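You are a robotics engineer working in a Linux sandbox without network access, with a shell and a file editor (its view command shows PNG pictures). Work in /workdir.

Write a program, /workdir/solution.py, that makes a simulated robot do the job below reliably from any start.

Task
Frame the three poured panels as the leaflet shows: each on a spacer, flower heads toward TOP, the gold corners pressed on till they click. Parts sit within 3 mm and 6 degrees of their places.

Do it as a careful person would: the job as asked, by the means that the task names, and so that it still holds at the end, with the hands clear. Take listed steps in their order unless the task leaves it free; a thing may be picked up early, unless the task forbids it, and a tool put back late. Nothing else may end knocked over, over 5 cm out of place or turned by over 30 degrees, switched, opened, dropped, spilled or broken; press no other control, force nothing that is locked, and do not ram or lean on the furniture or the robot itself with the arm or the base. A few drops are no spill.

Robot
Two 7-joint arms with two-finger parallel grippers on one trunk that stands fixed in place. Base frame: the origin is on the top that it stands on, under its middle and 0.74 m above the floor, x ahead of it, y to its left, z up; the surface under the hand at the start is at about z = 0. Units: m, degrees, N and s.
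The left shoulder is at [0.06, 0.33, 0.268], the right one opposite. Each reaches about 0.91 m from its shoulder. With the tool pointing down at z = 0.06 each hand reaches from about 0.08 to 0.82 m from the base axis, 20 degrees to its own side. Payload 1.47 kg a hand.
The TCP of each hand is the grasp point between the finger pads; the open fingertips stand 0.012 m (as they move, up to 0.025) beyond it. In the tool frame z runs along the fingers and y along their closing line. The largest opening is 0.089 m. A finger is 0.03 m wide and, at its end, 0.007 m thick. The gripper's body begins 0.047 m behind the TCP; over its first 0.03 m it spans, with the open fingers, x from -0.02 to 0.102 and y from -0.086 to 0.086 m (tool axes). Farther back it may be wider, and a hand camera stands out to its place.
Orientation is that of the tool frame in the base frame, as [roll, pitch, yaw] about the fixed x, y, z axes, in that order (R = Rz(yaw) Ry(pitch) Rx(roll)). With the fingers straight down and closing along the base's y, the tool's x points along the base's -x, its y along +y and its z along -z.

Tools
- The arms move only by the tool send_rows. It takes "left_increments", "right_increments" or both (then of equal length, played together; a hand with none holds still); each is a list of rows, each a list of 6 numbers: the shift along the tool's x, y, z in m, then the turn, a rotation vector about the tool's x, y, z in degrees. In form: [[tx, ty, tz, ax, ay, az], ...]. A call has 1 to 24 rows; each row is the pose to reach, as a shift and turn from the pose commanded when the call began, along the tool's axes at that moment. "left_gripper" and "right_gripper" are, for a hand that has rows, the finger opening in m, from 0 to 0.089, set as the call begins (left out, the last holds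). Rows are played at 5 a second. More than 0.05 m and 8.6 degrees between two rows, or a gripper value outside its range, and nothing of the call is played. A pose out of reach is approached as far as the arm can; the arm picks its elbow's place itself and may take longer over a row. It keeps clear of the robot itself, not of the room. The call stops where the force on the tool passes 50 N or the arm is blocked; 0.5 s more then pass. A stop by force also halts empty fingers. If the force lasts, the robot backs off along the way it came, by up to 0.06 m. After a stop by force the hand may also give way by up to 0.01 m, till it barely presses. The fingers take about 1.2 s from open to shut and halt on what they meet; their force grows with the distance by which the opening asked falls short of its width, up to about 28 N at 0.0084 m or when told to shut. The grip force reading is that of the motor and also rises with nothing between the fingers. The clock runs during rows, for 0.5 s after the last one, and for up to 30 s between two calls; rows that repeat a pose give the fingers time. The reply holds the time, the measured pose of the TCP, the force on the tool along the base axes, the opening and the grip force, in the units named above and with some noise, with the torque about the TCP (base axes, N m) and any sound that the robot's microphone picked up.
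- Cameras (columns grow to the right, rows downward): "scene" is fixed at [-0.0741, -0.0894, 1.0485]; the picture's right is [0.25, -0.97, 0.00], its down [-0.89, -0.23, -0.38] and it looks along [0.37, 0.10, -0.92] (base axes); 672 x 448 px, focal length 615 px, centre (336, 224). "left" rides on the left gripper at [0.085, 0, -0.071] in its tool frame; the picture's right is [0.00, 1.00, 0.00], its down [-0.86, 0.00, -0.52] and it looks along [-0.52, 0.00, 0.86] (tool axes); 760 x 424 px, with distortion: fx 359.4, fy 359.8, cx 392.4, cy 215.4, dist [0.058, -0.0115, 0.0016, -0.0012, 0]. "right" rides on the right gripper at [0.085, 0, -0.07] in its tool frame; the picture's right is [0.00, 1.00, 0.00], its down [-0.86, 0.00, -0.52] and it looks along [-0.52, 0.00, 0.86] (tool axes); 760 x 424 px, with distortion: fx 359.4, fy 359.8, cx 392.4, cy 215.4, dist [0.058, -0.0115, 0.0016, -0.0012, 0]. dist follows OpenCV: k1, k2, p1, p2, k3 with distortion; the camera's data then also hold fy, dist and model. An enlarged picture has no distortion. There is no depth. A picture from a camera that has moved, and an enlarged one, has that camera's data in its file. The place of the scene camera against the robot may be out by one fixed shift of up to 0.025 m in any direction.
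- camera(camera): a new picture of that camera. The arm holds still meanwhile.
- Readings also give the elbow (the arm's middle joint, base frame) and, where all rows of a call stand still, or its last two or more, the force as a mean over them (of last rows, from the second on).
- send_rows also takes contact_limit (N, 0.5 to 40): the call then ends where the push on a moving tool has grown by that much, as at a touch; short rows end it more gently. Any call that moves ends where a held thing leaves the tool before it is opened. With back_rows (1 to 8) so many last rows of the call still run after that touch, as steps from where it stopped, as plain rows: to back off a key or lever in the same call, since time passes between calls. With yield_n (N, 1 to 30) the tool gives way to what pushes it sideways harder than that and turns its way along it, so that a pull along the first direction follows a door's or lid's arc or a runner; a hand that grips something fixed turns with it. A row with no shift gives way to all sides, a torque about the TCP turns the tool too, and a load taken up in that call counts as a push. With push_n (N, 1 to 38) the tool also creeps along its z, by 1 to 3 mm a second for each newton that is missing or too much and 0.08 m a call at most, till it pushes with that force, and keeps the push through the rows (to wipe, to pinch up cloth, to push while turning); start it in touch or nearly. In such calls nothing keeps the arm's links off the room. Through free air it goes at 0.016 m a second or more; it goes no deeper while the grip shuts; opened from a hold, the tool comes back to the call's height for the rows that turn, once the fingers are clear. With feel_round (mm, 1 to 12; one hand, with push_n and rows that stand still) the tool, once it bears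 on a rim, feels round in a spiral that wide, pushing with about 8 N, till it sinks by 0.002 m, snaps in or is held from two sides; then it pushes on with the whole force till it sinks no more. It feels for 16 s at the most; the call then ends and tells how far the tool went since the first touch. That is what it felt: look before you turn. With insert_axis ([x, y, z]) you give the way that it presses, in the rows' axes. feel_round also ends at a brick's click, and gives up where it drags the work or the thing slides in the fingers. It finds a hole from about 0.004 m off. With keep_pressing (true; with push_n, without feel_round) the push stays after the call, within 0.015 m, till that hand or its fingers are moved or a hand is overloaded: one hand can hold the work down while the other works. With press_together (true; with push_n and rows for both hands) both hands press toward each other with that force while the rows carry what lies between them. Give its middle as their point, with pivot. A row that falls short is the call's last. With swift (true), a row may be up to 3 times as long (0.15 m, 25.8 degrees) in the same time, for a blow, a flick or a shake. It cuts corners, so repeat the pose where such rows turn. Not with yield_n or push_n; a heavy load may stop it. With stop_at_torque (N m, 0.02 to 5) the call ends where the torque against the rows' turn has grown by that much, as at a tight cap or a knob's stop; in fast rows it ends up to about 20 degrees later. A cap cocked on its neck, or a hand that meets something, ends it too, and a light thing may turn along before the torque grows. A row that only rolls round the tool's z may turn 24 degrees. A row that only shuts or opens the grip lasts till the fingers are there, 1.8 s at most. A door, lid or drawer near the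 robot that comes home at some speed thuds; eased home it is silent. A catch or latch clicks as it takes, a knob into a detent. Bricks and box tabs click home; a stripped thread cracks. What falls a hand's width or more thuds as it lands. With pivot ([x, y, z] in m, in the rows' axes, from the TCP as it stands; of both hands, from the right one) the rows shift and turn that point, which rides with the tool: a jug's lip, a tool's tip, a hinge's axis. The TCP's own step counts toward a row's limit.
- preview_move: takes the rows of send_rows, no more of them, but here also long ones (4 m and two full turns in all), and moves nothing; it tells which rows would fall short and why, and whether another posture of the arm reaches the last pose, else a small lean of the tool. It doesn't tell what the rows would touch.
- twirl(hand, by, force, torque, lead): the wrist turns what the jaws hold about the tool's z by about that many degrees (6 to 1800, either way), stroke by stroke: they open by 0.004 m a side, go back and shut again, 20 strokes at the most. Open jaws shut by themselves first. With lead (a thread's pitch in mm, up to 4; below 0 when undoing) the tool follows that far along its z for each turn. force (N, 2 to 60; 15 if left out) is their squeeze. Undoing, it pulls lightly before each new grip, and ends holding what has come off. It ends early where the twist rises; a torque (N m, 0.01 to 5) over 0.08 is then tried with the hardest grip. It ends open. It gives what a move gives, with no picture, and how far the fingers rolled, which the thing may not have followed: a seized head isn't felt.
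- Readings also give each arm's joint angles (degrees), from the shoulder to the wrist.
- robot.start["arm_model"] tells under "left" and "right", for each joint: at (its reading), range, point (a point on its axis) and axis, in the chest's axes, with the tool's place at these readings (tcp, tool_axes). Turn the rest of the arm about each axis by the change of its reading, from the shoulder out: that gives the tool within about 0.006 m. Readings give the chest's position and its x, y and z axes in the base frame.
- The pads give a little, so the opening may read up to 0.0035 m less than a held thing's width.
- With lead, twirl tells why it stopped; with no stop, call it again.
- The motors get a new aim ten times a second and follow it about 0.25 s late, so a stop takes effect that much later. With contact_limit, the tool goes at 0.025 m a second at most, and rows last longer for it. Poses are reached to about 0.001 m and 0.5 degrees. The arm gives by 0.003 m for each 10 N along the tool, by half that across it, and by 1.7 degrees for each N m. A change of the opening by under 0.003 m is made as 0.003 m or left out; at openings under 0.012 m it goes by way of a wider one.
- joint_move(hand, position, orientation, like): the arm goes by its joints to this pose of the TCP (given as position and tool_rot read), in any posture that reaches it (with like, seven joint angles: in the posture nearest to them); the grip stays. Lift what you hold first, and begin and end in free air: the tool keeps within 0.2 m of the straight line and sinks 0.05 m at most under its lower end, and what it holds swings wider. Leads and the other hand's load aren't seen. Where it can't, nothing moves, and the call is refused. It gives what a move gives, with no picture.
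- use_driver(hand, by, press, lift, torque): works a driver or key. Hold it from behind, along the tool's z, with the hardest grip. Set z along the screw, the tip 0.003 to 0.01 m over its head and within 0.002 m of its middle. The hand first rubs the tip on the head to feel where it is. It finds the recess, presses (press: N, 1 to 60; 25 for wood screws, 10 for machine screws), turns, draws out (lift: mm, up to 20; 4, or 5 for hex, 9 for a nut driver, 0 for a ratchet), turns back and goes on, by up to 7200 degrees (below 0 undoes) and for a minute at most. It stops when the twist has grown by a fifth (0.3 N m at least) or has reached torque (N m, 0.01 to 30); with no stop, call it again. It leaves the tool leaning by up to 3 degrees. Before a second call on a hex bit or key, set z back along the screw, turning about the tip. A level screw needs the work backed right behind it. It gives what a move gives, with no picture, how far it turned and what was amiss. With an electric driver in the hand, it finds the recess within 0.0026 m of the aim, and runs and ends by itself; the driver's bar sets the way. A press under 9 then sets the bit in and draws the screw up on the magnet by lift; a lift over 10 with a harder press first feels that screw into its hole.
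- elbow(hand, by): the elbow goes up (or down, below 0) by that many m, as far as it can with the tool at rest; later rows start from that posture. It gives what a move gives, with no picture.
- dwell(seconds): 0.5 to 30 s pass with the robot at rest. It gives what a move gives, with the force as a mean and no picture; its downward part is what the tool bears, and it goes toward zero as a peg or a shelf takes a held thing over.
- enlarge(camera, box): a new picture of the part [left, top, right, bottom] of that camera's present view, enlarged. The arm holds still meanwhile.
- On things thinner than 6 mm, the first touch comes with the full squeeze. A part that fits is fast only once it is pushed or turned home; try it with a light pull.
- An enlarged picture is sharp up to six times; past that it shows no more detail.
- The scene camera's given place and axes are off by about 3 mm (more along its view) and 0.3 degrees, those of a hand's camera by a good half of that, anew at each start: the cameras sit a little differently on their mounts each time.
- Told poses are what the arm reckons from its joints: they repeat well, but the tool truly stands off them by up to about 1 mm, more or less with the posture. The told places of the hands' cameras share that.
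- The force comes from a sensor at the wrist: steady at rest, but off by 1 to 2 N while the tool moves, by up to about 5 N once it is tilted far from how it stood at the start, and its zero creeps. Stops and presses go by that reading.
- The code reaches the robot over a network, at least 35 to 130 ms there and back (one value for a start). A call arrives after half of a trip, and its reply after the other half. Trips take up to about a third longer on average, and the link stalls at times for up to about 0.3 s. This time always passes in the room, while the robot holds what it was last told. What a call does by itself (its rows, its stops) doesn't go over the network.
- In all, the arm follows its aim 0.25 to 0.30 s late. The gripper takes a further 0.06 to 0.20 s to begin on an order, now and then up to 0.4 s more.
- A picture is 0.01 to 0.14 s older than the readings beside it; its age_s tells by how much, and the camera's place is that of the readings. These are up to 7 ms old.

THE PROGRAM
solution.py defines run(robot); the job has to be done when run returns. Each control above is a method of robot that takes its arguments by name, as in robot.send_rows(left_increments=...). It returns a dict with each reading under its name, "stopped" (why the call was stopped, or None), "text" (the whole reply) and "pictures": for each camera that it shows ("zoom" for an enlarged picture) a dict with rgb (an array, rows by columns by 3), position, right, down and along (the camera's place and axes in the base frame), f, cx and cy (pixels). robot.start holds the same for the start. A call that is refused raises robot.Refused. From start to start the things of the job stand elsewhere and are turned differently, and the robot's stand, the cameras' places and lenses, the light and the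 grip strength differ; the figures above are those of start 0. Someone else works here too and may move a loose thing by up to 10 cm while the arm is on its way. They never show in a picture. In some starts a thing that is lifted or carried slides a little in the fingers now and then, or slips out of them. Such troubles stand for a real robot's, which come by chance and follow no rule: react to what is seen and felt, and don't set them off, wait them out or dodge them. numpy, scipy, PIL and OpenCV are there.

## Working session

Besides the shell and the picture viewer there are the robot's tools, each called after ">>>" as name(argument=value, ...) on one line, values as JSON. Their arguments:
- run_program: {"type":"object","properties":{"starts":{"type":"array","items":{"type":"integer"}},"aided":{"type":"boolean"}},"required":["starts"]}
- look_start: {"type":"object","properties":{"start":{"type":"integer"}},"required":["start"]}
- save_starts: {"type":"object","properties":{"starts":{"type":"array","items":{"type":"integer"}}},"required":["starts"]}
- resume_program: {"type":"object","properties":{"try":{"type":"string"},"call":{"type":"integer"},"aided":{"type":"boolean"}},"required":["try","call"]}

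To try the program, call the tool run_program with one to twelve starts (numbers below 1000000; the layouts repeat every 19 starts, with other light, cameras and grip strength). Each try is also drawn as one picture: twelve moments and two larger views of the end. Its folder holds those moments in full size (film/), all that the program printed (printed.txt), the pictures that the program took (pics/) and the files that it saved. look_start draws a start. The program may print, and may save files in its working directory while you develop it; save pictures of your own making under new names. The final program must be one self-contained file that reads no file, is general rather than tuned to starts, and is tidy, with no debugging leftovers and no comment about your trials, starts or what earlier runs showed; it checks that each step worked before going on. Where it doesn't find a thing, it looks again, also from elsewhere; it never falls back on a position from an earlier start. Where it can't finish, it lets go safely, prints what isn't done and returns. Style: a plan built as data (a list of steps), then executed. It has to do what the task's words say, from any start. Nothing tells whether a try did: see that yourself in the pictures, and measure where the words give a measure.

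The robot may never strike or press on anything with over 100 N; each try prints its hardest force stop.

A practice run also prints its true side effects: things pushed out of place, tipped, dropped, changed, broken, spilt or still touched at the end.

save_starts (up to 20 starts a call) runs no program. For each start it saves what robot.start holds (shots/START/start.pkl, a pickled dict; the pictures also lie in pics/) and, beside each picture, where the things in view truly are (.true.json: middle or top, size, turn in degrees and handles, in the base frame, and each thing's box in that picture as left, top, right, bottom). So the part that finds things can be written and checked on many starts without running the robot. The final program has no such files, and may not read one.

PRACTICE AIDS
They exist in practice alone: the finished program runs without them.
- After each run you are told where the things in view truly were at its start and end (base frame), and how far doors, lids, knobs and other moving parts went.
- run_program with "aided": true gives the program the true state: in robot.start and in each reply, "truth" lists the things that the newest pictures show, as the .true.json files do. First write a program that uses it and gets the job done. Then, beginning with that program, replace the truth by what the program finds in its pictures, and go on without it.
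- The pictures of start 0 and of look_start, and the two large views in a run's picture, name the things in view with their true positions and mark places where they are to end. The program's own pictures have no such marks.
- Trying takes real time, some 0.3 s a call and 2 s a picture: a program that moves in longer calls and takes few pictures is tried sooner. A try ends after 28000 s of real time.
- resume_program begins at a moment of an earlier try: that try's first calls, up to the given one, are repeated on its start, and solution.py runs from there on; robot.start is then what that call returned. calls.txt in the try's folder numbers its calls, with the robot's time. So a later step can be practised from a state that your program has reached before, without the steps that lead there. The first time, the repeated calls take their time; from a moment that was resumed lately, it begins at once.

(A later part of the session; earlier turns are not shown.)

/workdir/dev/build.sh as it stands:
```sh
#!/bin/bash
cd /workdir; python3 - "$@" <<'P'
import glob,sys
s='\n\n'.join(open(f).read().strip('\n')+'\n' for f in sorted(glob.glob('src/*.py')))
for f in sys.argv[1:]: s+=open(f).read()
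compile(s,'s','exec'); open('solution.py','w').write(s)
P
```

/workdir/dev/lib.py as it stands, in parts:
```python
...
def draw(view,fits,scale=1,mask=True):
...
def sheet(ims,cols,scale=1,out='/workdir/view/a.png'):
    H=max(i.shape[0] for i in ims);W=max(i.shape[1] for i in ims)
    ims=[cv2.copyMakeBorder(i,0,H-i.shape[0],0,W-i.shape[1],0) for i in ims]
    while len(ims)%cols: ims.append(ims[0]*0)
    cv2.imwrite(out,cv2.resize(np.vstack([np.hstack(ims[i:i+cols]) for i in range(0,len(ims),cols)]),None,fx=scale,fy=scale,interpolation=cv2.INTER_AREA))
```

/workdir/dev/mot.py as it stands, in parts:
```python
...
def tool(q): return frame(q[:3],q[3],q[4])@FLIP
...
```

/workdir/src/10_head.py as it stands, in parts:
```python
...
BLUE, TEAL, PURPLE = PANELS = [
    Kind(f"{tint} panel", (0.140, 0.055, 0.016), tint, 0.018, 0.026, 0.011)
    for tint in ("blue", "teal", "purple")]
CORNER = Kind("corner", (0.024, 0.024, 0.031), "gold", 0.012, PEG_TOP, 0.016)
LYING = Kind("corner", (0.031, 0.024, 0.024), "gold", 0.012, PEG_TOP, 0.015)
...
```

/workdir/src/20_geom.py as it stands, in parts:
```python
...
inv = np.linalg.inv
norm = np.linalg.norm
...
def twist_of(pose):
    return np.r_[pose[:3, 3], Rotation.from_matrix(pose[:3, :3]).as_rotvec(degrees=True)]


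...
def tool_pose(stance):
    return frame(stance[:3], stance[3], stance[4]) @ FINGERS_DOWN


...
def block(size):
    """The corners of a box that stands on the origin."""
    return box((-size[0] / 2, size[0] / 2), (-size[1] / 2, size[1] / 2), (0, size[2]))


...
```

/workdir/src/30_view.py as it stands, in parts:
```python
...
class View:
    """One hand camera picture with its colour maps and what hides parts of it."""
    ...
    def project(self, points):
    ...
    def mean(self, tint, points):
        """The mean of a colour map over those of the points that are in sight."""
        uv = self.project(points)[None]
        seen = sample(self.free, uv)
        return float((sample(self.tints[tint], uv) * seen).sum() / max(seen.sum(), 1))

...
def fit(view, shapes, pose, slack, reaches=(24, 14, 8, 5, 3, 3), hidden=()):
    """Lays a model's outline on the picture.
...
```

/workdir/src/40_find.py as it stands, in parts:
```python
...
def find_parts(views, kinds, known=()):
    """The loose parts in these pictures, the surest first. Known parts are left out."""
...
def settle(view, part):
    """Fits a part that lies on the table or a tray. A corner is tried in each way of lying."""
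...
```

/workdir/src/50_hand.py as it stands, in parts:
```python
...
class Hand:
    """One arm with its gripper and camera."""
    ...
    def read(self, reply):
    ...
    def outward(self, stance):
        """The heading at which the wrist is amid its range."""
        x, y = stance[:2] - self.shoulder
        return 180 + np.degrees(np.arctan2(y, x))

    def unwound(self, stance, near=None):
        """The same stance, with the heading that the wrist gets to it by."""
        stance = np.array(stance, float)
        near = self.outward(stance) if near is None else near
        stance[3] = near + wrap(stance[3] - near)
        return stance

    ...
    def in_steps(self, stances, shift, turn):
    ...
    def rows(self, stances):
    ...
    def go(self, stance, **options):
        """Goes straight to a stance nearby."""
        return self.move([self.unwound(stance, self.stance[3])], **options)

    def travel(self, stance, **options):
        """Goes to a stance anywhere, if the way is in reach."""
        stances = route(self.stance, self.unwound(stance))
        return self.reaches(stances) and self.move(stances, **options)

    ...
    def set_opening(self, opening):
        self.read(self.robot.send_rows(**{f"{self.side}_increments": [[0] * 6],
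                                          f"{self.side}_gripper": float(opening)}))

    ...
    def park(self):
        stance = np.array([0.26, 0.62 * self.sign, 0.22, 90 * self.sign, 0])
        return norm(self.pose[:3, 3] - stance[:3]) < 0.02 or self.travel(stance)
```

>>> run_program(starts=[13], aided=true)

```text
start 13: the program ran to its end; ended at 357 s after 313 calls; force stops 0; side effects: none; picture: runs/012_start13/film.png
truly, at the start (base frame, m): backing board middle [0.263, 0.008, 0.012], turned 90.0 degrees; spacer block middle [0.232, -0.21, 0.011], turned -90.0 degrees; blue canvas panel middle [0.385, -0.38, 0.012], turned -90.0 degrees; spacer block middle [0.232, -0.295, 0.011], turned -90.0 degrees; teal canvas panel middle [0.385, -0.21, 0.012], turned -90.0 degrees; spacer block middle [0.232, -0.38, 0.011], turned -90.0 degrees; purple canvas panel middle [0.385, -0.295, 0.012], turned -90.0 degrees; long moulding middle [0.312, 0.425, 0.016], turned -180.0 degrees; long moulding middle [0.312, 0.377, 0.016], turned -180.0 degrees; short moulding middle [0.312, 0.329, 0.016], turned -180.0 degrees; short moulding middle [0.312, 0.281, 0.016], turned -180.0 degrees; corner block middle [0.222, 0.228, 0.021], turned -90.0 degrees; corner block middle [0.282, 0.228, 0.021], turned -90.0 degrees; corner block middle [0.322, 0.234, 0.016], turned 82.0 degrees; corner block middle [0.402, 0.228, 0.021], turned -90.0 degrees; triptych leaflet middle [0.599, 0.015, 0.133], turned -90.0 degrees
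truly, at the end (base frame, m): backing board middle [0.263, 0.008, 0.012], turned 90.0 degrees; blue canvas panel middle [0.263, -0.062, 0.028], turned 90.0 degrees; teal canvas panel middle [0.311, -0.196, 0.012], turned -89.0 degrees; spacer block middle [0.232, -0.38, 0.011], turned -90.0 degrees; purple canvas panel middle [0.263, 0.079, 0.028], turned 90.0 degrees; long moulding middle [0.312, 0.425, 0.016], turned -180.0 degrees; long moulding middle [0.312, 0.377, 0.016], turned -180.0 degrees; short moulding middle [0.264, 0.132, 0.024], turned -180.0 degrees; short moulding middle [0.264, -0.115, 0.024], turned 0.0 degrees; corner block middle [0.222, 0.228, 0.021], turned -90.0 degrees; corner block middle [0.39, -0.115, 0.018], turned 2.0 degrees; corner block middle [0.322, 0.234, 0.016], turned 83.0 degrees; corner block middle [0.169, -0.143, 0.017], turned -180.0 degrees; yellow t-shirt middle [0.265, 0.605, 0.022], its own corners (two of the hem, then the upper outer ends) [[0.315, 0.629, 0.003], [0.261, 0.599, 0.002], [0.232, 0.667, 0.001], [0.309, 0.49, 0.001]], the middle of its top edge [0.219, 0.57, 0.002], 22% lying open; moulding tray middle [0.312, 0.325, 0.006], turned -90.0 degrees; panel tray middle [0.317, -0.295, 0.006], turned -90.0 degrees
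rees; another posture of the arm reaches the 
    preview right right hand would fall short: row 3, 4, 5, 6, 7, 8 (row 3: the arm is stretched; short by 0.084 m and 8.0 degrees; another posture of the arm reaches t
    preview right right hand would fall short: row 3, 4, 5, 6, 7, 8 (row 3: the arm is stretched; short by 0.022 m and 2.0 degrees; another posture of the arm reaches t
    preview right right hand would fall short: row 3, 4, 5, 6, 7, 8 (row 3: the arm is stretched; short by 0.022 m and 2.0 degrees; another posture of the arm reaches t
long moulding no arm can bring the long moulding to its place
    preview left_ left hand would fall short: row 4 (row 4: the arm would meet the robot's body; short by 0.011 m and 0.0 degrees; another posture of the arm reaches th
    preview left_ left hand would fall short: row 4 (row 4: the arm would meet the robot's body; short by 0.011 m and 0.0 degrees; another posture of the arm reaches th
269 L sight  short moulding [0.31 0.28] share 0.99 err [-0.2 -0.3] yaw 0 tilt 0 z [0.004, 0.028]
    preview left_ left hand would fall short: row 3 (row 3: joint 3, 4 at its end (1 is at the shoulder); short by 0.003 m and 29.0 degrees; another posture of the arm 
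    preview left_ left hand would fall short: row 3 (row 3: joint 3, 4 at its end (1 is at the shoulder); short by 0.003 m and 29.0 degrees; another posture of the arm 
275 L sight  short moulding [0.31 0.28] share 1.00 err [-0.4 -0.5] yaw 0 tilt 0 z [0.004, 0.028]
279 L grip   18.1
284 L hover  pic 43 held [ 0.2 -0.1 -0.2  0.  -0.   0. ] 90 0.98 err [0.  1.3] yaw -0 tilt 0 | board [-0.6  0.9 -0.1] 79 0.80
285 L above  [-0.3 -0.2  0.7] F [-0.5 -0.2 -0.4] T [ 0.05 -0.09  0.02]  []
286 L down   [ 0.4 -0.7 -9.2] F [-0.4  0.7 -0.4] T [-0.03 -0.01  0.03] stopped in row 11 (left hand): []
289 L placed short moulding err [-1.  1.] yaw -0 tilt 0 z [0.012, 0.036]
293 L sight  short moulding [0.31 0.33] share 1.00 err [-0.   0.8] yaw 0 tilt 0 z [0.004, 0.028]
297 L sight  short moulding [0.31 0.33] share 1.00 err [-0.   0.8] yaw 0 tilt 0 z [0.004, 0.028]
302 L grip   18.1
306 L hover  pic 47 held [ 0.9 -0.1 -0.2 -0.   0.   0.1] 90 0.98 err [-0.   1.3] yaw 0 tilt 0 | board [-1.  -1.1  0.2] 80 0.83
307 L above  [ 0.2 -0.   0.1] F [-0.1  0.2 -0.3] T [ 0.   -0.03  0.03]  []
308 L down   [-0.3 -0.6 -9.5] F [-0.6  0.7 -0.8] T [ 0.01 -0.08 -0.02] stopped in row 10 (left hand): []
311 L placed short moulding err [-0.3  1. ] yaw 0 tilt 0 z [0.012, 0.036]
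cpu 12 calls 313 pics 48
```

```bash
cd /workdir; cut -c1-230 runs/012_start13/printed.txt | grep -v "stretched" | head -90
```

```text
 36 L calib  [ 1.4  2.5  1.2 -0.1  0.  -0. ] [0.99 0.95 0.95]
 49 R calib  [-1.2  1.  -0.6 -0.2 -0.   0. ] [0.95 0.93 0.97]
 56 L sight  spacer [ 0.23 -0.3 ] share 0.98 err [0.6 0.7] yaw -0 tilt 0 z [0.004, 0.018]
 60 L sight  spacer [ 0.23 -0.3 ] share 0.98 err [0.6 0.6] yaw 0 tilt 0 z [0.004, 0.018]
 64 L grip   34.0
 68 L hover  pic 16 held [ 1.2 -0.1 -0.4  0.   0.1  0.1] 127 0.99 err [0.1 0.8] yaw -0 tilt 0 | board [-0.4 -0.3  0.2] 224 0.86
 69 L above  [-0.  -0.  -0.5] F [-0.1  0.3 -0.1] T [-0.03 -0.04  0.01]  []
 70 L down   [-0.1 -0.3 -7.6] F [-0.5  0.9  0.9] T [-0.04 -0.05  0.02] stopped in row 5 (left hand):  []
 73 L placed spacer err [0.3 0.5] yaw 0 tilt 0 z [0.012, 0.026]
    preview right right hand would fall short: row 5, 6, 7, 8, 9 (row 5: the arm would meet the robot's body; short by 0.056 m and 0.0 degrees; another posture of the a
    preview right right hand would fall short: row 5, 6, 7, 8, 9, 10, 11, 12 (row 5: the arm would meet the robot's body; short by 0.056 m and 0.0 degrees; another post
    preview right right hand would fall short: row 8, 9 (row 8: joint 4, 7 at its end (1 is at the shoulder); short by 0.023 m and 11.0 degrees; another posture of the 
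    preview right right hand would fall short: row 8, 9 (row 8: joint 4, 7 at its end (1 is at the shoulder); short by 0.023 m and 11.0 degrees; another posture of the 
spacer no arm can bring the spacer to its place
 89 L sight  spacer [ 0.23 -0.21] share 1.00 err [0.4 0.7] yaw 0 tilt 0 z [0.004, 0.018]
 93 L sight  spacer [ 0.23 -0.21] share 1.00 err [0.1 0.8] yaw 0 tilt 0 z [0.004, 0.018]
 97 L grip   34.0
101 L hover  pic 20 held [ 0.6 -0.1 -0.1 -0.  -0.3  0.2] 125 0.98 err [0.4 1. ] yaw -0 tilt 0 | board [-0.6 -0.3  0.1] 180 0.91
102 L above  [ 0.2 -0.1 -0.4] F [-0.4 -0.1 -0.1] T [ 0.02 -0.07  0.01]  []
103 L down   [ 0.4  0.4 -8.7] F [-0.5 -0.4  0.5] T [ 0.04 -0.07  0.03] stopped in row 5 (left hand):  []
106 L placed spacer err [-0.5  1.1] yaw 0 tilt 0 z [0.012, 0.026]
112 R sight  blue panel [ 0.39 -0.38] share 0.92 err [-0.3  0.4] yaw -0 tilt 0 z [0.004, 0.02]
116 R sight  blue panel [ 0.39 -0.38] share 0.91 err [-0.3  0.4] yaw -0 tilt 0 z [0.004, 0.02]
122 R grip   54.7
127 R hover  pic 24 held [-0.5 -0.3 -0.1 -0.   0.2 -0. ] 160 0.94 err [-0.1 -0.2] yaw 0 tilt 0 | board [ 1.1  0.2 -0.3] 127 0.89
128 R above  [0.2 0.1 0.2] F [ 0.2  0.1 -0.4] T [-0.02  0.05  0.02]  []
129 R down   [-0.1  0.6 -1.8] F [-0.2 -0.1  0.7] T [-0.03  0.04  0.04] stopped in row 6 (right hand): []
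132 R placed blue panel err [-0.2 -0.9] yaw -0 tilt 0 z [0.02, 0.036]
137 R sight  teal panel [ 0.39 -0.21] share 0.56 err [-0.4  0.4] yaw -0 tilt 0 z [0.004, 0.02]
141 R sight  teal panel [ 0.39 -0.21] share 0.55 err [-0.2  0.3] yaw -0 tilt 0 z [0.004, 0.02]
teal panel bump
149 R sight  purple panel [ 0.39 -0.29] share 0.81 err [-0.2  0.4] yaw -0 tilt 0 z [0.004, 0.02]
153 R sight  purple panel [ 0.39 -0.29] share 0.84 err [-0.3  0.5] yaw -0 tilt 0 z [0.004, 0.02]
160 R grip   55.2
165 R hover  pic 30 held [-0.8 -0.2 -0.3 -0.   0.2  0. ] 156 0.90 err [0.6 0.2] yaw 0 tilt 0 | board [ 0.1  0.5 -0.2] 152 0.91
169 R above  [-0.6  0.3 -0.2] F [-0.1 -0.1 -0.7] T [0.   0.   0.02]  []
170 R down   [ 0.1 -0.  -1.8] F [-0.3 -0.5  0.6] T [0.   0.06 0.04] stopped in row 7 (right hand): []
173 R placed purple panel err [-0.3  0.1] yaw -0 tilt 0 z [0.02, 0.036]
    preview left_ left hand would fall short: row 4, 5 (row 4: the arm would meet the robot's body; short by 0.037 m and 0.0 degrees; another posture of the arm reaches
    preview left_ left hand would fall short: row 4, 5 (row 4: the arm would meet the robot's body; short by 0.037 m and 0.0 degrees; another posture of the arm reaches
182 L sight  corner [0.28 0.23] share 0.49 err [-4.8  0.5] yaw 1 tilt 0 z [0.004, 0.038]
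    preview left_ left hand would fall short: row 2, 3, 4, 5, 6, 7, 8 (row 2: the arm would meet the robot's body; short by 0.003 m and 31.0 degrees; another posture of
    preview left_ left hand would fall short: row 2, 3, 4, 5, 6, 7 (row 2: the arm would meet the robot's body; short by 0.003 m and 31.0 degrees; another posture of th
    preview left_ left hand would fall short: row 1, 2 (row 1: the arm would meet the robot's body; short by 0.004 m and 4.0 degrees; another posture of the arm reaches
    preview left_ left hand would fall short: row 1, 2 (row 1: the arm would meet the robot's body; short by 0.004 m and 4.0 degrees; another posture of the arm reaches
193 R sight  corner [0.28 0.22] share 0.59 err [-5.5 -0.1] yaw 0 tilt 0 z [0.004, 0.038]
200 R grip   23.9
204 R hover  pic 34 held [-2.3  0.   0.1  0.  -0.   0. ] 24 0.56 err [-3.   0.7] yaw -0 tilt 0 | board [ 0.1 -0.5  0. ] 123 0.57
207 R above  [-0.1  0.3  0.2] F [-0.1 -0.2 -0.6] T [0.02 0.   0.02]  []
208 R down   [  0.4   0.2 -11.4] F [-0.3 -0.5  0.5] T [ 0.02 -0.03  0.01] stopped in row 4 (right hand): []
209 R press  [  2.  -0. -10.] F [-3.4 -4.1 21.4] T [-0.14  0.1   0.01]  []
212 R placed corner err [-31.8   1.6] yaw -2 tilt 112 z [0.0, 0.035]
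218 L sight  corner [0.4  0.23] share 0.50 err [-5.3  0.1] yaw 2 tilt 0 z [0.004, 0.038]
222 L sight  corner [0.4  0.23] share 0.62 err [-1.4  0.7] yaw 2 tilt 0 z [0.004, 0.038]
229 L grip   23.9
233 L hover  pic 38 held [ 4.7  0.   0.4 -0.   0.3  0. ] 15 0.47 err [-3.  -0.1] yaw -0 tilt 0 | board [ 0.4 -0.5  0.4] 123 0.54
235 L above  [ 0.4 -0.1 -0. ] F [-0.6  0.1 -0.4] T [ 0.   -0.09  0.02]  []
236 L down   [  0.3  -0.2 -11.1] F [-0.2  0.6  0.5] T [-0.01 -0.06  0.01] stopped in row 4 (left hand):  []
237 L press  [ 2.  -0.3 -9.5] F [ 0.5  5.4 19.7] T [ 0.26 -0.07  0.02]  []
240 L placed corner err [-27.5   0.4] yaw 0 tilt 0 z [0.0, 0.034]
    preview left_ left hand would fall short: row 1 (row 1: the arm would meet the other arm; short by 0.027 m and 0.0 degrees; another posture of the arm reaches the l
corner the left arm can't get out of the way
245 L sight  corner [0.32 0.23] share 0.75 err [-0.7  0.1] yaw 1 tilt 90 z [0.004, 0.028]
    preview left_ left hand would fall short: row 3 (row 3: the arm would meet the robot's body; short by 0.044 m and 22.0 degrees; another posture of the arm reaches t
    preview left_ left hand would fall short: row 3 (row 3: the arm would meet the robot's body; short by 0.044 m and 22.0 degrees; another posture of the arm reaches t
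    preview left_ left hand would fall short: row 7 (row 7: joint 1, 7 at its end (1 is at the shoulder); short by 0.067 m and 1.0 degrees; another posture of the arm r
    preview left_ left hand would fall short: row 7 (row 7: joint 1, 7 at its end (1 is at the shoulder); short by 0.067 m and 1.0 degrees; another posture of the arm r
long moulding no arm can bring the long moulding to its place
    preview left_ left hand would fall short: row 4 (row 4: the arm would meet the robot's body; short by 0.031 m and 0.0 degrees; another posture of the arm reaches th
    preview left_ left hand would fall short: row 4 (row 4: the arm would meet the robot's body; short by 0.031 m and 0.0 degrees; another posture of the arm reaches th
    preview left_ left hand would fall short: row 6, 7, 8, 9 (row 6: joint 1, 7 at its end (1 is at the shoulder); short by 0.057 m and 2.0 degrees; another posture of 
    preview left_ left hand would fall short: row 6, 7, 8, 9 (row 6: joint 1, 7 at its end (1 is at the shoulder); short by 0.057 m and 2.0 degrees; another posture of 
long moulding no arm can bring the long moulding to its place
    preview left_ left hand would fall short: row 4 (row 4: the arm would meet the robot's body; short by 0.011 m and 0.0 degrees; another posture of the arm reaches th
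    preview left_ left hand would fall short: row 4 (row 4: the arm would meet the robot's body; short by 0.011 m and 0.0 degrees; another posture of the arm reaches th
269 L sight  short moulding [0.31 0.28] share 0.99 err [-0.2 -0.3] yaw 0 tilt 0 z [0.004, 0.028]
    preview left_ left hand would fall short: row 3 (row 3: joint 3, 4 at its end (1 is at the shoulder); short by 0.003 m and 29.0 degrees; another posture of the arm 
    preview left_ left hand would fall short: row 3 (row 3: joint 3, 4 at its end (1 is at the shoulder); short by 0.003 m and 29.0 degrees; another posture of the arm 
275 L sight  short moulding [0.31 0.28] share 1.00 err [-0.4 -0.5] yaw 0 tilt 0 z [0.004, 0.028]
279 L grip   18.1
284 L hover  pic 43 held [ 0.2 -0.1 -0.2  0.  -0.   0. ] 90 0.98 err [0.  1.3] yaw -0 tilt 0 | board [-0.6  0.9 -0.1] 79 0.80
285 L above  [-0.3 -0.2  0.7] F [-0.5 -0.2 -0.4] T [ 0.05 -0.09  0.02]  []
286 L down   [ 0.4 -0.7 -9.2] F [-0.4  0.7 -0.4] T [-0.03 -0.01  0.03] stopped in row 11 (left hand): []
289 L placed short moulding err [-1.  1.] yaw -0 tilt 0 z [0.012, 0.036]
293 L sight  short moulding [0.31 0.33] share 1.00 err [-0.   0.8] yaw 0 tilt 0 z [0.004, 0.028]
297 L sight  short moulding [0.31 0.33] share 1.00 err [-0.   0.8] yaw 0 tilt 0 z [0.004, 0.028]
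302 L grip   18.1
306 L hover  pic 47 held [ 0.9 -0.1 -0.2 -0.   0.   0.1] 90 0.98 err [-0.   1.3] yaw 0 tilt 0 | board [-1.  -1.1  0.2] 80 0.83
307 L above  [ 0.2 -0.   0.1] F [-0.1  0.2 -0.3] T [ 0.   -0.03  0.03]  []
308 L down   [-0.3 -0.6 -9.5] F [-0.6  0.7 -0.8] T [ 0.01 -0.08 -0.02] stopped in row 10 (left hand): []
```

View /workdir/runs/012_start13/film.png

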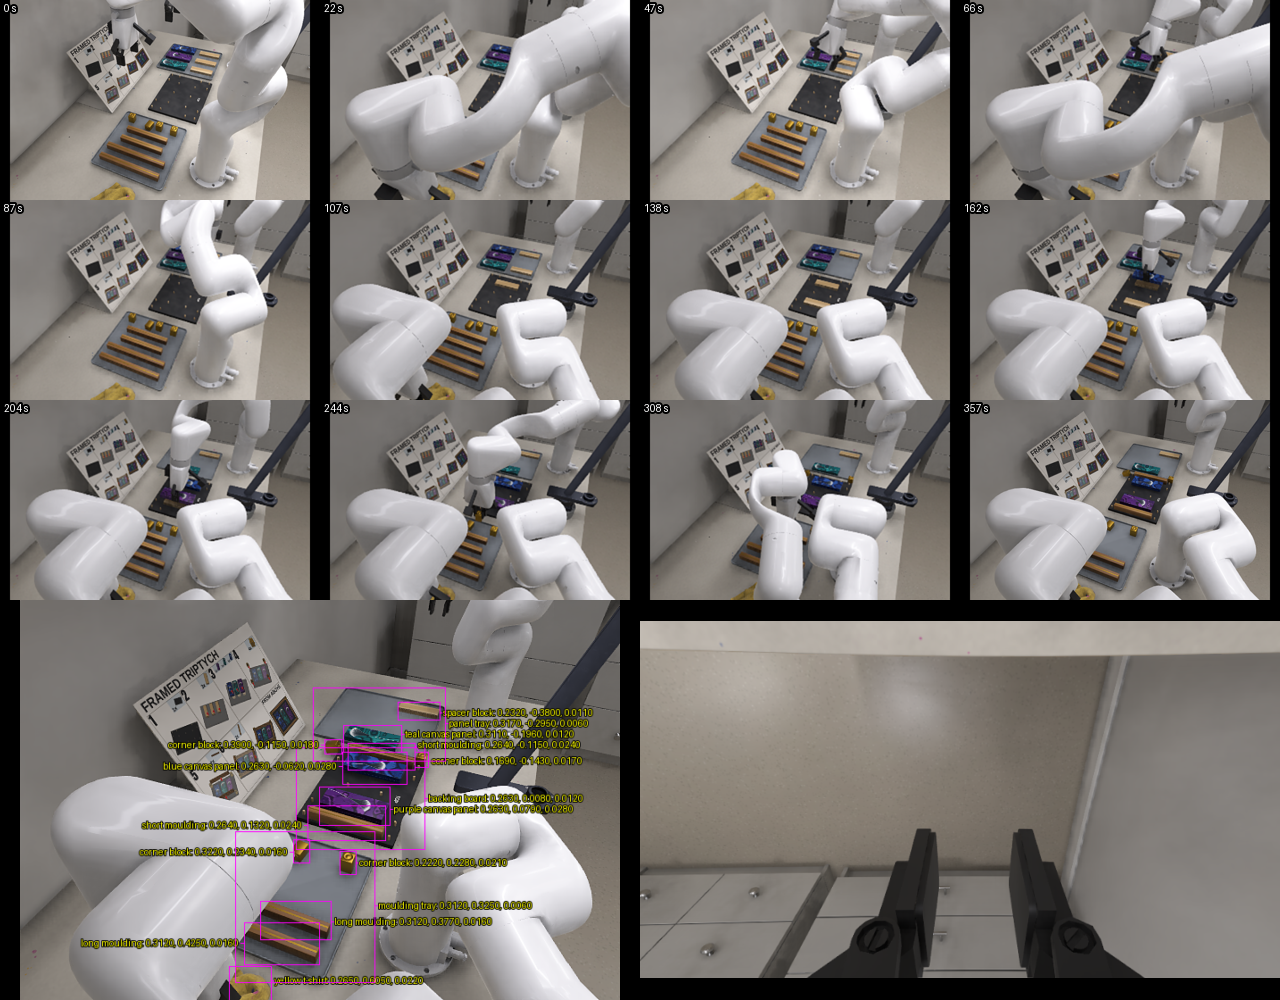

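```bash
cd /workdir; python3 - <<'E'
import pickle,numpy as np
s=pickle.load(open('shots/13/start.pkl','rb'))
print(s.keys())
m=s['arm_model']['left']
print(m.keys())
for k,v in m.items():
    if isinstance(v,list) and isinstance(v[0],dict):
        for j in v: print(j)
    else: print(k,v)
print(s['arm_model']['right']['joints'][0] if 'joints' in m else '')
E
head -c 600 runs/012_start13/calls.txt; grep -m6 "stretched\|another" runs/012_start13/printed.txt | head -3; cat >> dev/lib.py <<'E'
def load(run):
    L=pickle.load(open(glob.glob('/workdir/runs/'+run+'*')[0]+'/log.pkl','rb'))
    W={e['side']:e['white'] for e in L if e['white'] is not None}
    def view(n):
        e=L[n-1]; p=dict(e['pic']); p['rgb']=cv2.imdecode(p['rgb'],1)
        return View(p,e['mount'],e['fix'],W[e['side']],e['opening'])
    return L,view
E
cat > dev/t6.py <<'E'
exec(open('dev/lib.py').read())
L,view=load('012_start13'); ims=[]
for n in (32,33,36,37,39,26):
    v=view(n); P=find_parts([v],[CORNER,LYING] if n!=26 else [TEAL]); p=min(P,key=lambda p:norm(p.pose[:2,3]-v.tool[:2,3]))
    q,sh=settle(v,p); print(n,p.kind.size,p.pose[:2,3]*1000,q.kind.size,q.pose[:2,3]*1000,sh)
    f=fit(v,[(block(q.kind.size),q.kind.tint,1)],q.pose,(.001,.001,0,0,0,1),(3,))
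    u=(v.project(q.solid).mean(0)*4).astype(int); r=200
    im=draw(v,[f],4)[max(u[1]-r,0):u[1]+r,u[0]-r:u[0]+r] if n!=26 else draw(v,[f],1)[:400,190:590]
    ims.append(im)
sheet(ims,3)
E
rm -f view/a.png; python3 dev/t6.py
```

```text
dict_keys(['stopped', 'text', 't', 'left_position', 'left_tool_rot', 'left_ft_force', 'left_torque', 'left_grip_width', 'left_grasp_force', 'left_joint angles', 'left_elbow', 'right_position', 'right_tool_rot', 'right_ft_force', 'right_torque', 'right_grip_width', 'right_grasp_force', 'right_joint angles', 'right_elbow', 'chest position', 'chest axes', 'pictures', 'arm_model'])
dict_keys(['at', 'range', 'point', 'axis', 'slides', 'tcp', 'tool_axes'])
at [39.63, -11.58, -13.29, 123.15, -2.86, 68.18, -152.31]
range [[-175.0, 175.0], [-116.0, 118.0], [-175.0, 175.0], [-3.0, 181.0], [-175.0, 175.0], [-95.0, 178.0], [-175.0, 175.0]]
point [[0.06, 0.33, 0.0], [0.06, 0.33, 0.0], [0.0147, 0.3675, 0.2871], [0.0609, 0.3449, 0.2973], [0.3698, 0.1873, 0.2417], [0.3698, 0.1873, 0.2417], [0.4371, 0.1521, 0.1447]]
axis [[0.0, 0.0, -1.0], [0.6378, 0.7702, 0.0], [0.1546, -0.128, -0.9796], [0.4473, 0.8932, -0.0461], [-0.8221, 0.4309, 0.3721], [0.4643, 0.8857, 0.0001], [0.0003, -0.0003, 1.0]]
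slides [False, False, False, False, False, False, False]
tcp [0.4371, 0.1521, -0.0051]
tool_axes [[-1.0, -0.0003, 0.0003], [-0.0003, 1.0, 0.0003], [-0.0003, 0.0003, -1.0]]

1 1.6 s send_rows
2 3.2 s send_rows
3 3.3 s preview_move
4 7.3 s send_rows
5 7.3 s preview_move
6 11.9 s send_rows
7 12.0 s camera
8 12.1 s preview_move
9 14.1 s send_rows
10 14.1 s camera
11 14.2 s preview_move
12 16.2 s send_rows
13 16.2 s camera
14 16.6 s preview_move
15 18.6 s send_rows
16 18.6 s camera
17 18.8 s preview_move
18 22.4 s send_rows
19 22.5 s preview_move
20 24.3 s send_rows
21 24.4 s camera
22 24.4 s preview_move
23 26.5 s send_rows
24 26.5 s camera
25 26.6 s preview_move
26 28.8 s send_rows
27 28.8 s camera
28 33.2 s preview_move
29 37.2 s send_rows
30 37.3 s camera
31 37.4     preview right right hand would fall short: row 5, 6, 7, 8, 9 (row 5: the arm would meet the robot's body; short by 0.056 m and 0.0 degrees; another posture of the a
    preview left_ left hand would fall short: row 3, 4, 5, 6, 7 (row 3: the arm is stretched; short by 0.026 m and 2.0 degrees; another posture of the arm reaches the l
    preview left_ left hand would fall short: row 3, 4, 5, 6, 7, 8, 9 (row 3: the arm is stretched; short by 0.088 m and 8.0 degrees; another posture of the arm reaches
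32 (0.024, 0.024, 0.031) [282. 234.] (0.024, 0.024, 0.031) [282.06 232.56] 0.4909090909090909
33 (0.024, 0.024, 0.031) [282. 222.] (0.024, 0.024, 0.031) [282.04 222.71] 0.5925925925925926
36 (0.024, 0.024, 0.031) [396. 226.] (0.024, 0.024, 0.031) [396.98 227.23] 0.5
37 (0.024, 0.024, 0.031) [398. 228.] (0.031, 0.024, 0.024) [402.32 227.32] 0.6206896551724138
39 (0.024, 0.024, 0.031) [ 168. -138.] (0.024, 0.024, 0.031) [ 168.64 -138.7 ] 0.5223880597014925
26 (0.14, 0.055, 0.016) [ 384. -212.] (0.14, 0.055, 0.016) [ 384.6 -210.4] 0.558282208588957
```

View /workdir/view/a.png

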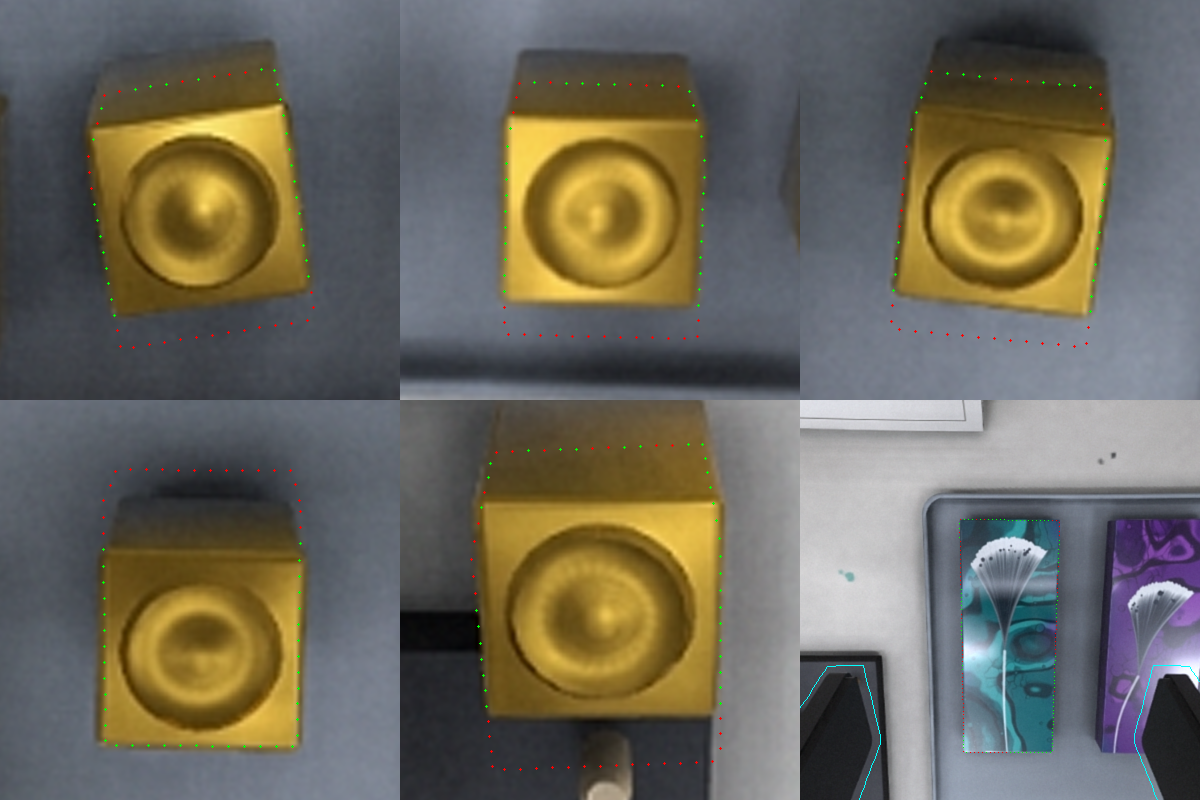

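```bash
cd /workdir; cat > dev/x1.py <<'E'

np.set_printoptions(precision=0, suppress=True, linewidth=200)
import re
def run(robot):
    class H(Hand):
        def read(s, r): Hand.read(s, r); s.j=np.array(r[s.side+'_joint angles']); s.el=np.array(r[s.side+'_elbow'])*1000
    L,R=H(robot,'left'),H(robot,'right')
    for h in (L,R):
        st=h.stance; h.go([min(st[0],.3),st[1],.22,st[3],0]); print(h.side,h.j,h.el)
    R.park(); print('park',R.j,R.el)
    def show(t): print(t,(L.stance*[1000,1000,1000,1,1]),L.j,L.el)
    for st in ([.33,.33,.13,180,0],[.3,.485,.26,90,20],[.3,.125,.26,90,20],[.26,0,.19,10,20],[.26,0,.19,250,20],[.23,-.29,.1,180,0],[.26,.62,.22,90,0],[.33,.33,.13,180,0]):
        show(L.travel(st))
    r=robot.elbow(hand='left',by=0.3); L.read(r); show('elbow'); print(r['text'][-200:])
    def code(t):
        if 'fall short' not in t: return '.'
        return 'B' if "body" in t else 'J'+re.search(r'joint ([\d, ]+) at',t).group(1).replace(', ','') if 'at its end' in t else '?'
    for bear in (0,-35):
      for z,lean,op in ((.032,0,.04),(.12,20,.089)):
        L.set_opening(op)
        print('bearing',bear,'z',z)
        for r in (.14,.17,.20,.23,.26,.30):
            o=[]
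            for rel in range(0,361,30):
                mid=np.r_[L.shoulder+.32*np.array([np.cos(np.radians(bear)),np.sin(np.radians(bear))]),.12,bear+rel,0]
                up=np.r_[L.shoulder+r*np.array([np.cos(np.radians(bear)),np.sin(np.radians(bear))]),.12,bear+rel,lean]
                dn=up.copy(); dn[2]=z
                o.append(code(robot.preview_move(**L.rows(L.in_steps([mid,up,dn],1,90)))['text']))
            print(r,' '.join('%-4s'%c for c in o))
E
dev/build.sh dev/x1.py
```

```text
(no output)
```

>>> run_program(starts=[13], aided=true)

```text
start 13: the program ran to its end; ended at 78 s after 340 calls; force stops 0; side effects: none; picture: runs/013_start13/film.png
truly, at the start (base frame, m): backing board middle [0.263, 0.008, 0.012], turned 90.0 degrees; spacer block middle [0.232, -0.21, 0.011], turned -90.0 degrees; blue canvas panel middle [0.385, -0.38, 0.012], turned -90.0 degrees; spacer block middle [0.232, -0.295, 0.011], turned -90.0 degrees; teal canvas panel middle [0.385, -0.21, 0.012], turned -90.0 degrees; spacer block middle [0.232, -0.38, 0.011], turned -90.0 degrees; purple canvas panel middle [0.385, -0.295, 0.012], turned -90.0 degrees; long moulding middle [0.312, 0.425, 0.016], turned -180.0 degrees; long moulding middle [0.312, 0.377, 0.016], turned -180.0 degrees; short moulding middle [0.312, 0.329, 0.016], turned -180.0 degrees; short moulding middle [0.312, 0.281, 0.016], turned -180.0 degrees; corner block middle [0.222, 0.228, 0.021], turned -90.0 degrees; corner block middle [0.282, 0.228, 0.021], turned -90.0 degrees; corner block middle [0.322, 0.234, 0.016], turned 82.0 degrees; corner block middle [0.402, 0.228, 0.021], turned -90.0 degrees; triptych leaflet middle [0.599, 0.015, 0.133], turned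 -90.0 degrees
truly, at the end (base frame, m): backing board middle [0.263, 0.008, 0.012], turned 90.0 degrees; spacer block middle [0.232, -0.21, 0.011], turned -90.0 degrees; spacer block middle [0.232, -0.295, 0.011], turned -90.0 degrees; teal canvas panel middle [0.385, -0.21, 0.012], turned -90.0 degrees; spacer block middle [0.232, -0.38, 0.011], turned -90.0 degrees; long moulding middle [0.312, 0.425, 0.016], turned -180.0 degrees; long moulding middle [0.312, 0.377, 0.016], turned -180.0 degrees; short moulding middle [0.312, 0.329, 0.016], turned -180.0 degrees; short moulding middle [0.312, 0.281, 0.016], turned -180.0 degrees; corner block middle [0.222, 0.228, 0.021], turned -90.0 degrees; corner block middle [0.282, 0.228, 0.021], turned -90.0 degrees; corner block middle [0.322, 0.234, 0.016], turned 82.0 degrees; corner block middle [0.402, 0.228, 0.021], turned -90.0 degrees; moulding tray middle [0.312, 0.325, 0.006], turned -90.0 degrees; yellow t-shirt middle [0.265, 0.605, 0.022], its own corners (two of the hem, then the upper outer ends) [[0.315, 0.629, 0.003], [0.261, 0.599, 0.002], [0.232, 0.667, 0.001], [0.309, 0.49, 0.001]], the middle of its top edge [0.219, 0.57, 0.002], 22% lying open; panel tray middle [0.317, -0.295, 0.006], turned -90.0 degrees
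True [260.  -0. 190.  10.  20.] [  46.   -6.    3.  130.   19.   68. -130.] [ 73. 312. 565.]
True [260.   0. 190. 250.  20.] [-23. -29.  82. 125.  13.  72. 119.] [-44. 229. 528.]
True [ 230. -290.  100.  180.   -0.] [-79. -48. 141.  78.  32.  65.  58.] [ 46.  82. 432.]
True [260. 620. 220.  90.  -0.] [-131.   96.  126.  132.  -68.  121.  -85.] [-101.  580.  267.]
True [330. 330. 130. 180.  -0.] [-118.   63.  120.  159.  -53.   74.   43.] [-18. 570. 425.]
elbow [330. 330. 130. 180.  -0.] [-173.   33.  172.  164.   -6.   50.    4.] [-55. 351. 542.]
int angles: [10.3, -42.5, -55.0, 138.1, -35.3, 73.1, -114.6]
right_elbow: [-0.105, -0.404, 0.504]
chest position: [-0.0001, -0.0, 0.268]
chest axes: [[1.0, 0.0, 0.0], [0.0, 1.0, 0.0], [0.0, 0.0, 1.0]]
bearing 0 z 0.032
0.14 B    B    B    B    B    B    B    B    B    B    B    B    J137
0.17 B    B    B    B    B    B    B    B    B    B    B    B    J137
0.2 B    B    B    B    B    B    B    B    B    B    B    B    J137
0.23 B    B    .    .    .    .    .    .    .    .    .    .    J137
0.26 .    .    .    .    .    .    .    .    .    .    .    .    J137
0.3 .    .    .    .    .    .    .    .    .    .    .    .    J137
bearing 0 z 0.12
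0.14 B    .    B    B    B    J4   B    B    B    B    .    .    J137
0.17 .    .    .    B    B    B    B    B    B    .    .    .    J137
0.2 .    .    .    .    B    B    B    B    .    .    .    .    J137
0.23 .    .    .    .    B    B    B    B    .    .    .    .    J137
0.26 .    .    .    .    .    B    B    .    .    .    .    .    J137
0.3 .    .    .    .    .    .    .    .    .    .    .    .    J137
bearing -35 z 0.032
0.14 B    B    B    B    B    B    B    B    B    B    B    B    J37 
0.17 B    B    B    B    B    B    B    B    B    B    B    B    J37 
0.2 B    B    B    B    B    B    B    B    B    B    B    B    J37 
0.23 B    .    .    .    .    .    .    .    .    .    .    .    J37 
0.26 .    .    .    .    .    .    .    .    .    .    .    .    J37 
0.3 .    .    .    .    .    .    .    .    .    .    .    .    J37 
bearing -35 z 0.12
0.14 .    .    .    B    B    J4   B    B    B    B    .    .    J37 
0.17 .    .    .    B    B    B    B    B    B    .    .    .    J37 
0.2 .    .    .    .    B    B    B    B    .    .    .    .    J37 
0.23 .    .    .    .    .    B    J4   B    .    .    .    .    J37 
0.26 .    .    .    .    .    .    B    .    .    .    .    .    J37 
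0.3 .    .    .    .    .    .    .    .    .    .    .    .    J37
```

```bash
cd /workdir; cat > dev/x1.py <<'E'

np.set_printoptions(precision=0, suppress=True, linewidth=200)
import re
def run(robot):
    class H(Hand):
        def read(s, r): Hand.read(s, r); s.j=np.array(r[s.side+'_joint angles']); s.el=np.array(r[s.side+'_elbow'])*1000; s.t=r['t']
        def jm(s,st):
            st=s.unwound(st); out=s.outward(st)
            like=[-s.sign*(out-180),s.j[1],0,s.j[3],0,s.j[5],s.sign*(st[3]-out)]
            P=tool_pose(st); t0=s.t
            try: r=robot.joint_move(hand=s.side,position=P[:3,3].tolist(),orientation=Rotation.from_matrix(P[:3,:3]).as_euler('xyz',degrees=True).tolist(),like=[float(x) for x in like])
            except robot.Refused as e: print('refused',st,e); return
            s.read(r); s.aim=P
            print(s.side[0],st*[1000,1000,1000,1,1],np.array(like),s.j,'%.1fs'%(s.t-t0),'err',(twist_of(inv(P)@s.pose)*[1e4,1e4,1e4,100,100,100]),s.stopped)
            return r
    L,R=H(robot,'left'),H(robot,'right')
    for h in (L,R):
        st=h.stance; h.go([min(st[0],.3),st[1],.22,st[3],0])
    r=R.jm([.33,-.35,.22,0,0]); print(r['text'][:100], '...', r['text'][-100:]); R.jm([.26,-.62,.22,-90,0])
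    for st in ([.33,.33,.13,180,0],[.33,.33,.13,2,0],[.33,.33,.13,180,0],[.33,.1,.13,180,0],[.26,0,.19,10,20],[.26,0,.19,250,20],[.33,-.15,.13,180,0],[.23,-.29,.13,180,0],[.23,-.36,.13,180,0],[.33,-.15,.13,180,0],[.33,.1,.13,180,0],[.12,.02,.13,180,0],[.12,-.14,.13,90,0],[.33,.1,.13,180,0],[.33,.33,.13,180,0],[.24,.33,.13,180,0]):
        L.jm(st)
    L.jm([.33,.33,.13,180,0])
    for st in ([.24,.38,.03,180,0],[.21,.33,.03,180,0],[.24,.38,.03,180,-15],[.12,.02,.04,180,0],[.12,.02,.04,90,0],[.12,.02,.04,0,0],[.12,-.14,.04,90,0],[.23,-.38,.03,180,0],[.23,-.38,.03,0,0]):
        print(st,robot.preview_move(**L.rows([L.unwound(st)]))['text'])
E
dev/build.sh dev/x1.py
```

```text
(no output)
```

>>> run_program(starts=[13], aided=true)

```text
start 13: the program ran to its end; ended at 59 s after 30 calls; force stops 0; side effects: none; picture: runs/014_start13/film.png
truly, at the start (base frame, m): backing board middle [0.263, 0.008, 0.012], turned 90.0 degrees; spacer block middle [0.232, -0.21, 0.011], turned -90.0 degrees; blue canvas panel middle [0.385, -0.38, 0.012], turned -90.0 degrees; spacer block middle [0.232, -0.295, 0.011], turned -90.0 degrees; teal canvas panel middle [0.385, -0.21, 0.012], turned -90.0 degrees; spacer block middle [0.232, -0.38, 0.011], turned -90.0 degrees; purple canvas panel middle [0.385, -0.295, 0.012], turned -90.0 degrees; long moulding middle [0.312, 0.425, 0.016], turned -180.0 degrees; long moulding middle [0.312, 0.377, 0.016], turned -180.0 degrees; short moulding middle [0.312, 0.329, 0.016], turned -180.0 degrees; short moulding middle [0.312, 0.281, 0.016], turned -180.0 degrees; corner block middle [0.222, 0.228, 0.021], turned -90.0 degrees; corner block middle [0.282, 0.228, 0.021], turned -90.0 degrees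; corner block middle [0.322, 0.234, 0.016], turned 82.0 degrees; corner block middle [0.402, 0.228, 0.021], turned -90.0 degrees; triptych leaflet middle [0.599, 0.015, 0.133], turned -90.0 degrees
truly, at the end (base frame, m): backing board middle [0.263, 0.008, 0.012], turned 90.0 degrees; spacer block middle [0.232, -0.21, 0.011], turned -90.0 degrees; spacer block middle [0.232, -0.295, 0.011], turned -90.0 degrees; teal canvas panel middle [0.385, -0.21, 0.012], turned -90.0 degrees; spacer block middle [0.232, -0.38, 0.011], turned -90.0 degrees; long moulding middle [0.312, 0.425, 0.016], turned -180.0 degrees; long moulding middle [0.312, 0.377, 0.016], turned -180.0 degrees; short moulding middle [0.312, 0.329, 0.016], turned -180.0 degrees; short moulding middle [0.312, 0.281, 0.016], turned -180.0 degrees; corner block middle [0.222, 0.228, 0.021], turned -90.0 degrees; corner block middle [0.282, 0.228, 0.021], turned -90.0 degrees; corner block middle [0.322, 0.234, 0.016], turned 82.0 degrees; corner block middle [0.402, 0.228, 0.021], turned -90.0 degrees; moulding tray middle [0.312, 0.325, 0.006], turned -90.0 degrees; yellow t-shirt middle [0.265, 0.605, 0.022], its own corners (two of the hem, then the upper outer ends) [[0.315, 0.629, 0.003], [0.261, 0.599, 0.002], [0.232, 0.667, 0.001], [0.309, 0.49, 0.001]], the middle of its top edge [0.219, 0.57, 0.002], 22% lying open; panel tray middle [0.317, -0.295, 0.006], turned -90.0 degrees
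25.   0.  72.  61.] [ 59.  21.   2. 106.  -1.  53.  62.] 2.4s err [  2.   2.   0.  30.  10. -10.] None
l [ 230. -290.  130.  180.    0.] [ 75.  21.   0. 106.   0.  53.  75.] [74. 40.  1. 77. -1. 64. 75.] 1.3s err [ -5.   0.   1.  20.  -0. -10.] None
l [ 230. -360.  130.  180.    0.] [76. 40.  0. 77.  0. 64. 76.] [78. 62. -6. 39.  5. 79. 74.] 1.6s err [  0.  -8.   4. -20. -10.  10.] None
l [ 330. -150.  130.  180.    0.] [61. 62.  0. 39.  0. 79. 61.] [114.  40. -64. 104.  40.  63.  35.] 2.2s err [ -1.  -8.   0. -10.   0. -20.] None
l [330. 100. 130. 180.   0.] [ 40.  40.   0. 104.   0.  63.  40.] [ 39. -14.   2. 149.   0.  45.  40.] 2.2s err [-2. -4.  4. 20.  0. 10.] None
l [120.  20. 130. 180.   0.] [ 79. -14.   0. 149.   0.  45.  79.] [ 76. -22.   3. 156.   1.  46.  78.] 1.6s err [-4. -1.  3. 30. 10. 10.] None
refused [ 0. -0.  0. 90.  0.] it found no way there; nothing moved
l [330. 100. 130. 180.   0.] [ 40. -22.   0. 156.   0.  46.  40.] [ 34. -14.   6. 148.   2.  45.  39.] 1.7s err [  5.  -3.  -7.  10. -20.  10.] None
l [330. 330. 130. 180.   0.] [ -0. -14.   0. 148.   0.  45.   0.] [ -0. -33.  -0. 164.   0.  49.  -0.] 1.7s err [ -5.  -2.   2. -10.  10. -10.] None
l [240. 330. 130. 180.   0.] [ -0. -33.   0. 164.   0.  49.   0.] [  0. -65.   0. 178.   0.  66.   0.] 1.4s err [  0.   3.   1.   0.  20. -10.] None
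l [330. 330. 130. 180.   0.] [ -0. -65.   0. 178.   0.  66.   0.] [-26. -36.  28. 163.  21.  52. -16.] 1.3s err [  5.   4.   0. -20. -20.  -0.] None
[0.24, 0.38, 0.03, 180, 0] every row is in reach
[0.21, 0.33, 0.03, 180, 0] left hand would fall short: row 1 (row 1: joint 4 at its end (1 is at the shoulder); short by 0.028 m and 0.0 degrees; another posture of the arm reaches the last pose)
[0.24, 0.38, 0.03, 180, -15] every row is in reach
[0.12, 0.02, 0.04, 180, 0] every row is in reach
[0.12, 0.02, 0.04, 90, 0] every row is in reach
[0.12, 0.02, 0.04, 0, 0] every row is in reach
[0.12, -0.14, 0.04, 90, 0] every row is in reach
[0.23, -0.38, 0.03, 180, 0] left hand would fall short: row 1 (row 1: the arm is stretched; short by 0.012 m and 0.0 degrees; no clear posture reaches the last pose from here; it does with the tool turned by [-15.0, 0.0, 0.0] degrees about the base axes)
[0.23, -0.38, 0.03, 0, 0] left hand would fall short: row 1 (row 1: the arm would meet the robot's body; short by 0.072 m and 18.0 degrees; no clear posture reaches the last pose from here; it does with the tool turned by [-21.0, 21.0, 0.0] degrees about the base axes)
```

```bash
cd /workdir; head -c 2600 runs/014_start13/printed.txt
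```

```text
r [ 330. -350.  220.    0.    0.] [ -4. -33.   0. 146.   0.  65. 176.] [-14. -41.   8. 153.   6.  68. 170.] 6.6s err [ -3.   3.  -2. -10.  -0.   0.] None
t: 9.8
left_position: [0.2999, 0.152, 0.2199]
left_tool_rot: [-180.0, 0.0, 180.0]
left_ft_force: [0. ... est position: [-0.0001, -0.0, 0.268]
chest axes: [[1.0, 0.0, 0.0], [0.0, 1.0, 0.0], [0.0, 0.0, 1.0]]
r [ 260. -620.  220.  270.    0.] [ -55.  -41.    0.  153.    0.   68. -145.] [ -44.  -22.  -10.  140.   -4.   62. -142.] 6.9s err [ 0. -3.  3.  0. 20. -0.] None
l [330. 330. 130. 180.   0.] [ -0. -34.   0. 149.   0.  65.   0.] [ 14. -34. -16. 164. -11.  50.   8.] 18.8s err [ -7.  -1.   2. -20. -20.  20.] None
l [330. 330. 130.   2.   0.] [  -0.  -34.    0.  164.    0.   50. -178.] [   4.  -33.   -5.  164.   -3.   49. -175.] 4.4s err [  4.   0.   0.  10.  20. -10.] None
l [330. 330. 130. 180.   0.] [ -0. -33.   0. 164.   0.  49.   0.] [ -1. -33.   1. 164.   0.  49.  -0.] 4.2s err [  1.  -2.   6.  -0.   0. -30.] None
l [330. 100. 130. 180.   0.] [ 40. -33.   0. 164.   0.  49.  40.] [ 56. -14. -16. 149.  -6.  45.  45.] 2.1s err [-1.  0.  6. 20. 20. 20.] None
l [260.   0. 190.  10.  20.] [  59.  -14.    0.  149.    0.   45. -111.] [  63.   -6.  -14.  130.   17.   67. -128.] 4.1s err [ 0. -3.  0.  3. -0. -9.] None
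l [260.   0. 190. 250.  20.] [ 59.  -6.   0. 130.   0.  67. 129.] [ 57.  -2.  10. 125. -14.  72. 142.] 6.1s err [  3.  -1.   0.   3. -10.  19.] None
l [ 330. -150.  130.  180.    0.] [ 61.  -2.   0. 125.   0.  72.  61.] [ 59.  21.   2. 106.  -1.  53.  62.] 2.4s err [  2.   2.   0.  30.  10. -10.] None
l [ 230. -290.  130.  180.    0.] [ 75.  21.   0. 106.   0.  53.  75.] [74. 40.  1. 77. -1. 64. 75.] 1.3s err [ -5.   0.   1.  20.  -0. -10.] None
l [ 230. -360.  130.  180.    0.] [76. 40.  0. 77.  0. 64. 76.] [78. 62. -6. 39.  5. 79. 74.] 1.6s err [  0.  -8.   4. -20. -10.  10.] None
l [ 330. -150.  130.  180.    0.] [61. 62.  0. 39.  0. 79. 61.] [114.  40. -64. 104.  40.  63.  35.] 2.2s err [ -1.  -8.   0. -10.   0. -20.] None
l [330. 100. 130. 180.   0.] [ 40.  40.   0. 104.   0.  63.  40.] [ 39. -14.   2. 149.   0.  45.  40.] 2.2s err [-2. -4.  4. 20.  0. 10.] None
l [120.  20. 130. 180.   0.] [ 79. -14.   0. 149.   0.  45.  79.] [ 76. -22.   3. 156.   1.  46.  78.] 1.6s err [-4. -1.  3. 30. 10. 10.] None
refused [ 0. -0.  0. 90.  0.] it found no way there; nothing moved
l [330. 100. 130. 180.   0.] [ 40. -22.   0. 156.   0.  46.  40.] [ 34. -14.   6. 148.   2.  45.  39.] 1.7s err [  5.  -3.  -7.  10. -20.  10.] None
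l [330. 330. 130. 180.   0.] [ -0. -14.   0. 148.   0.  45.   0.] [ -0. -33. 
```

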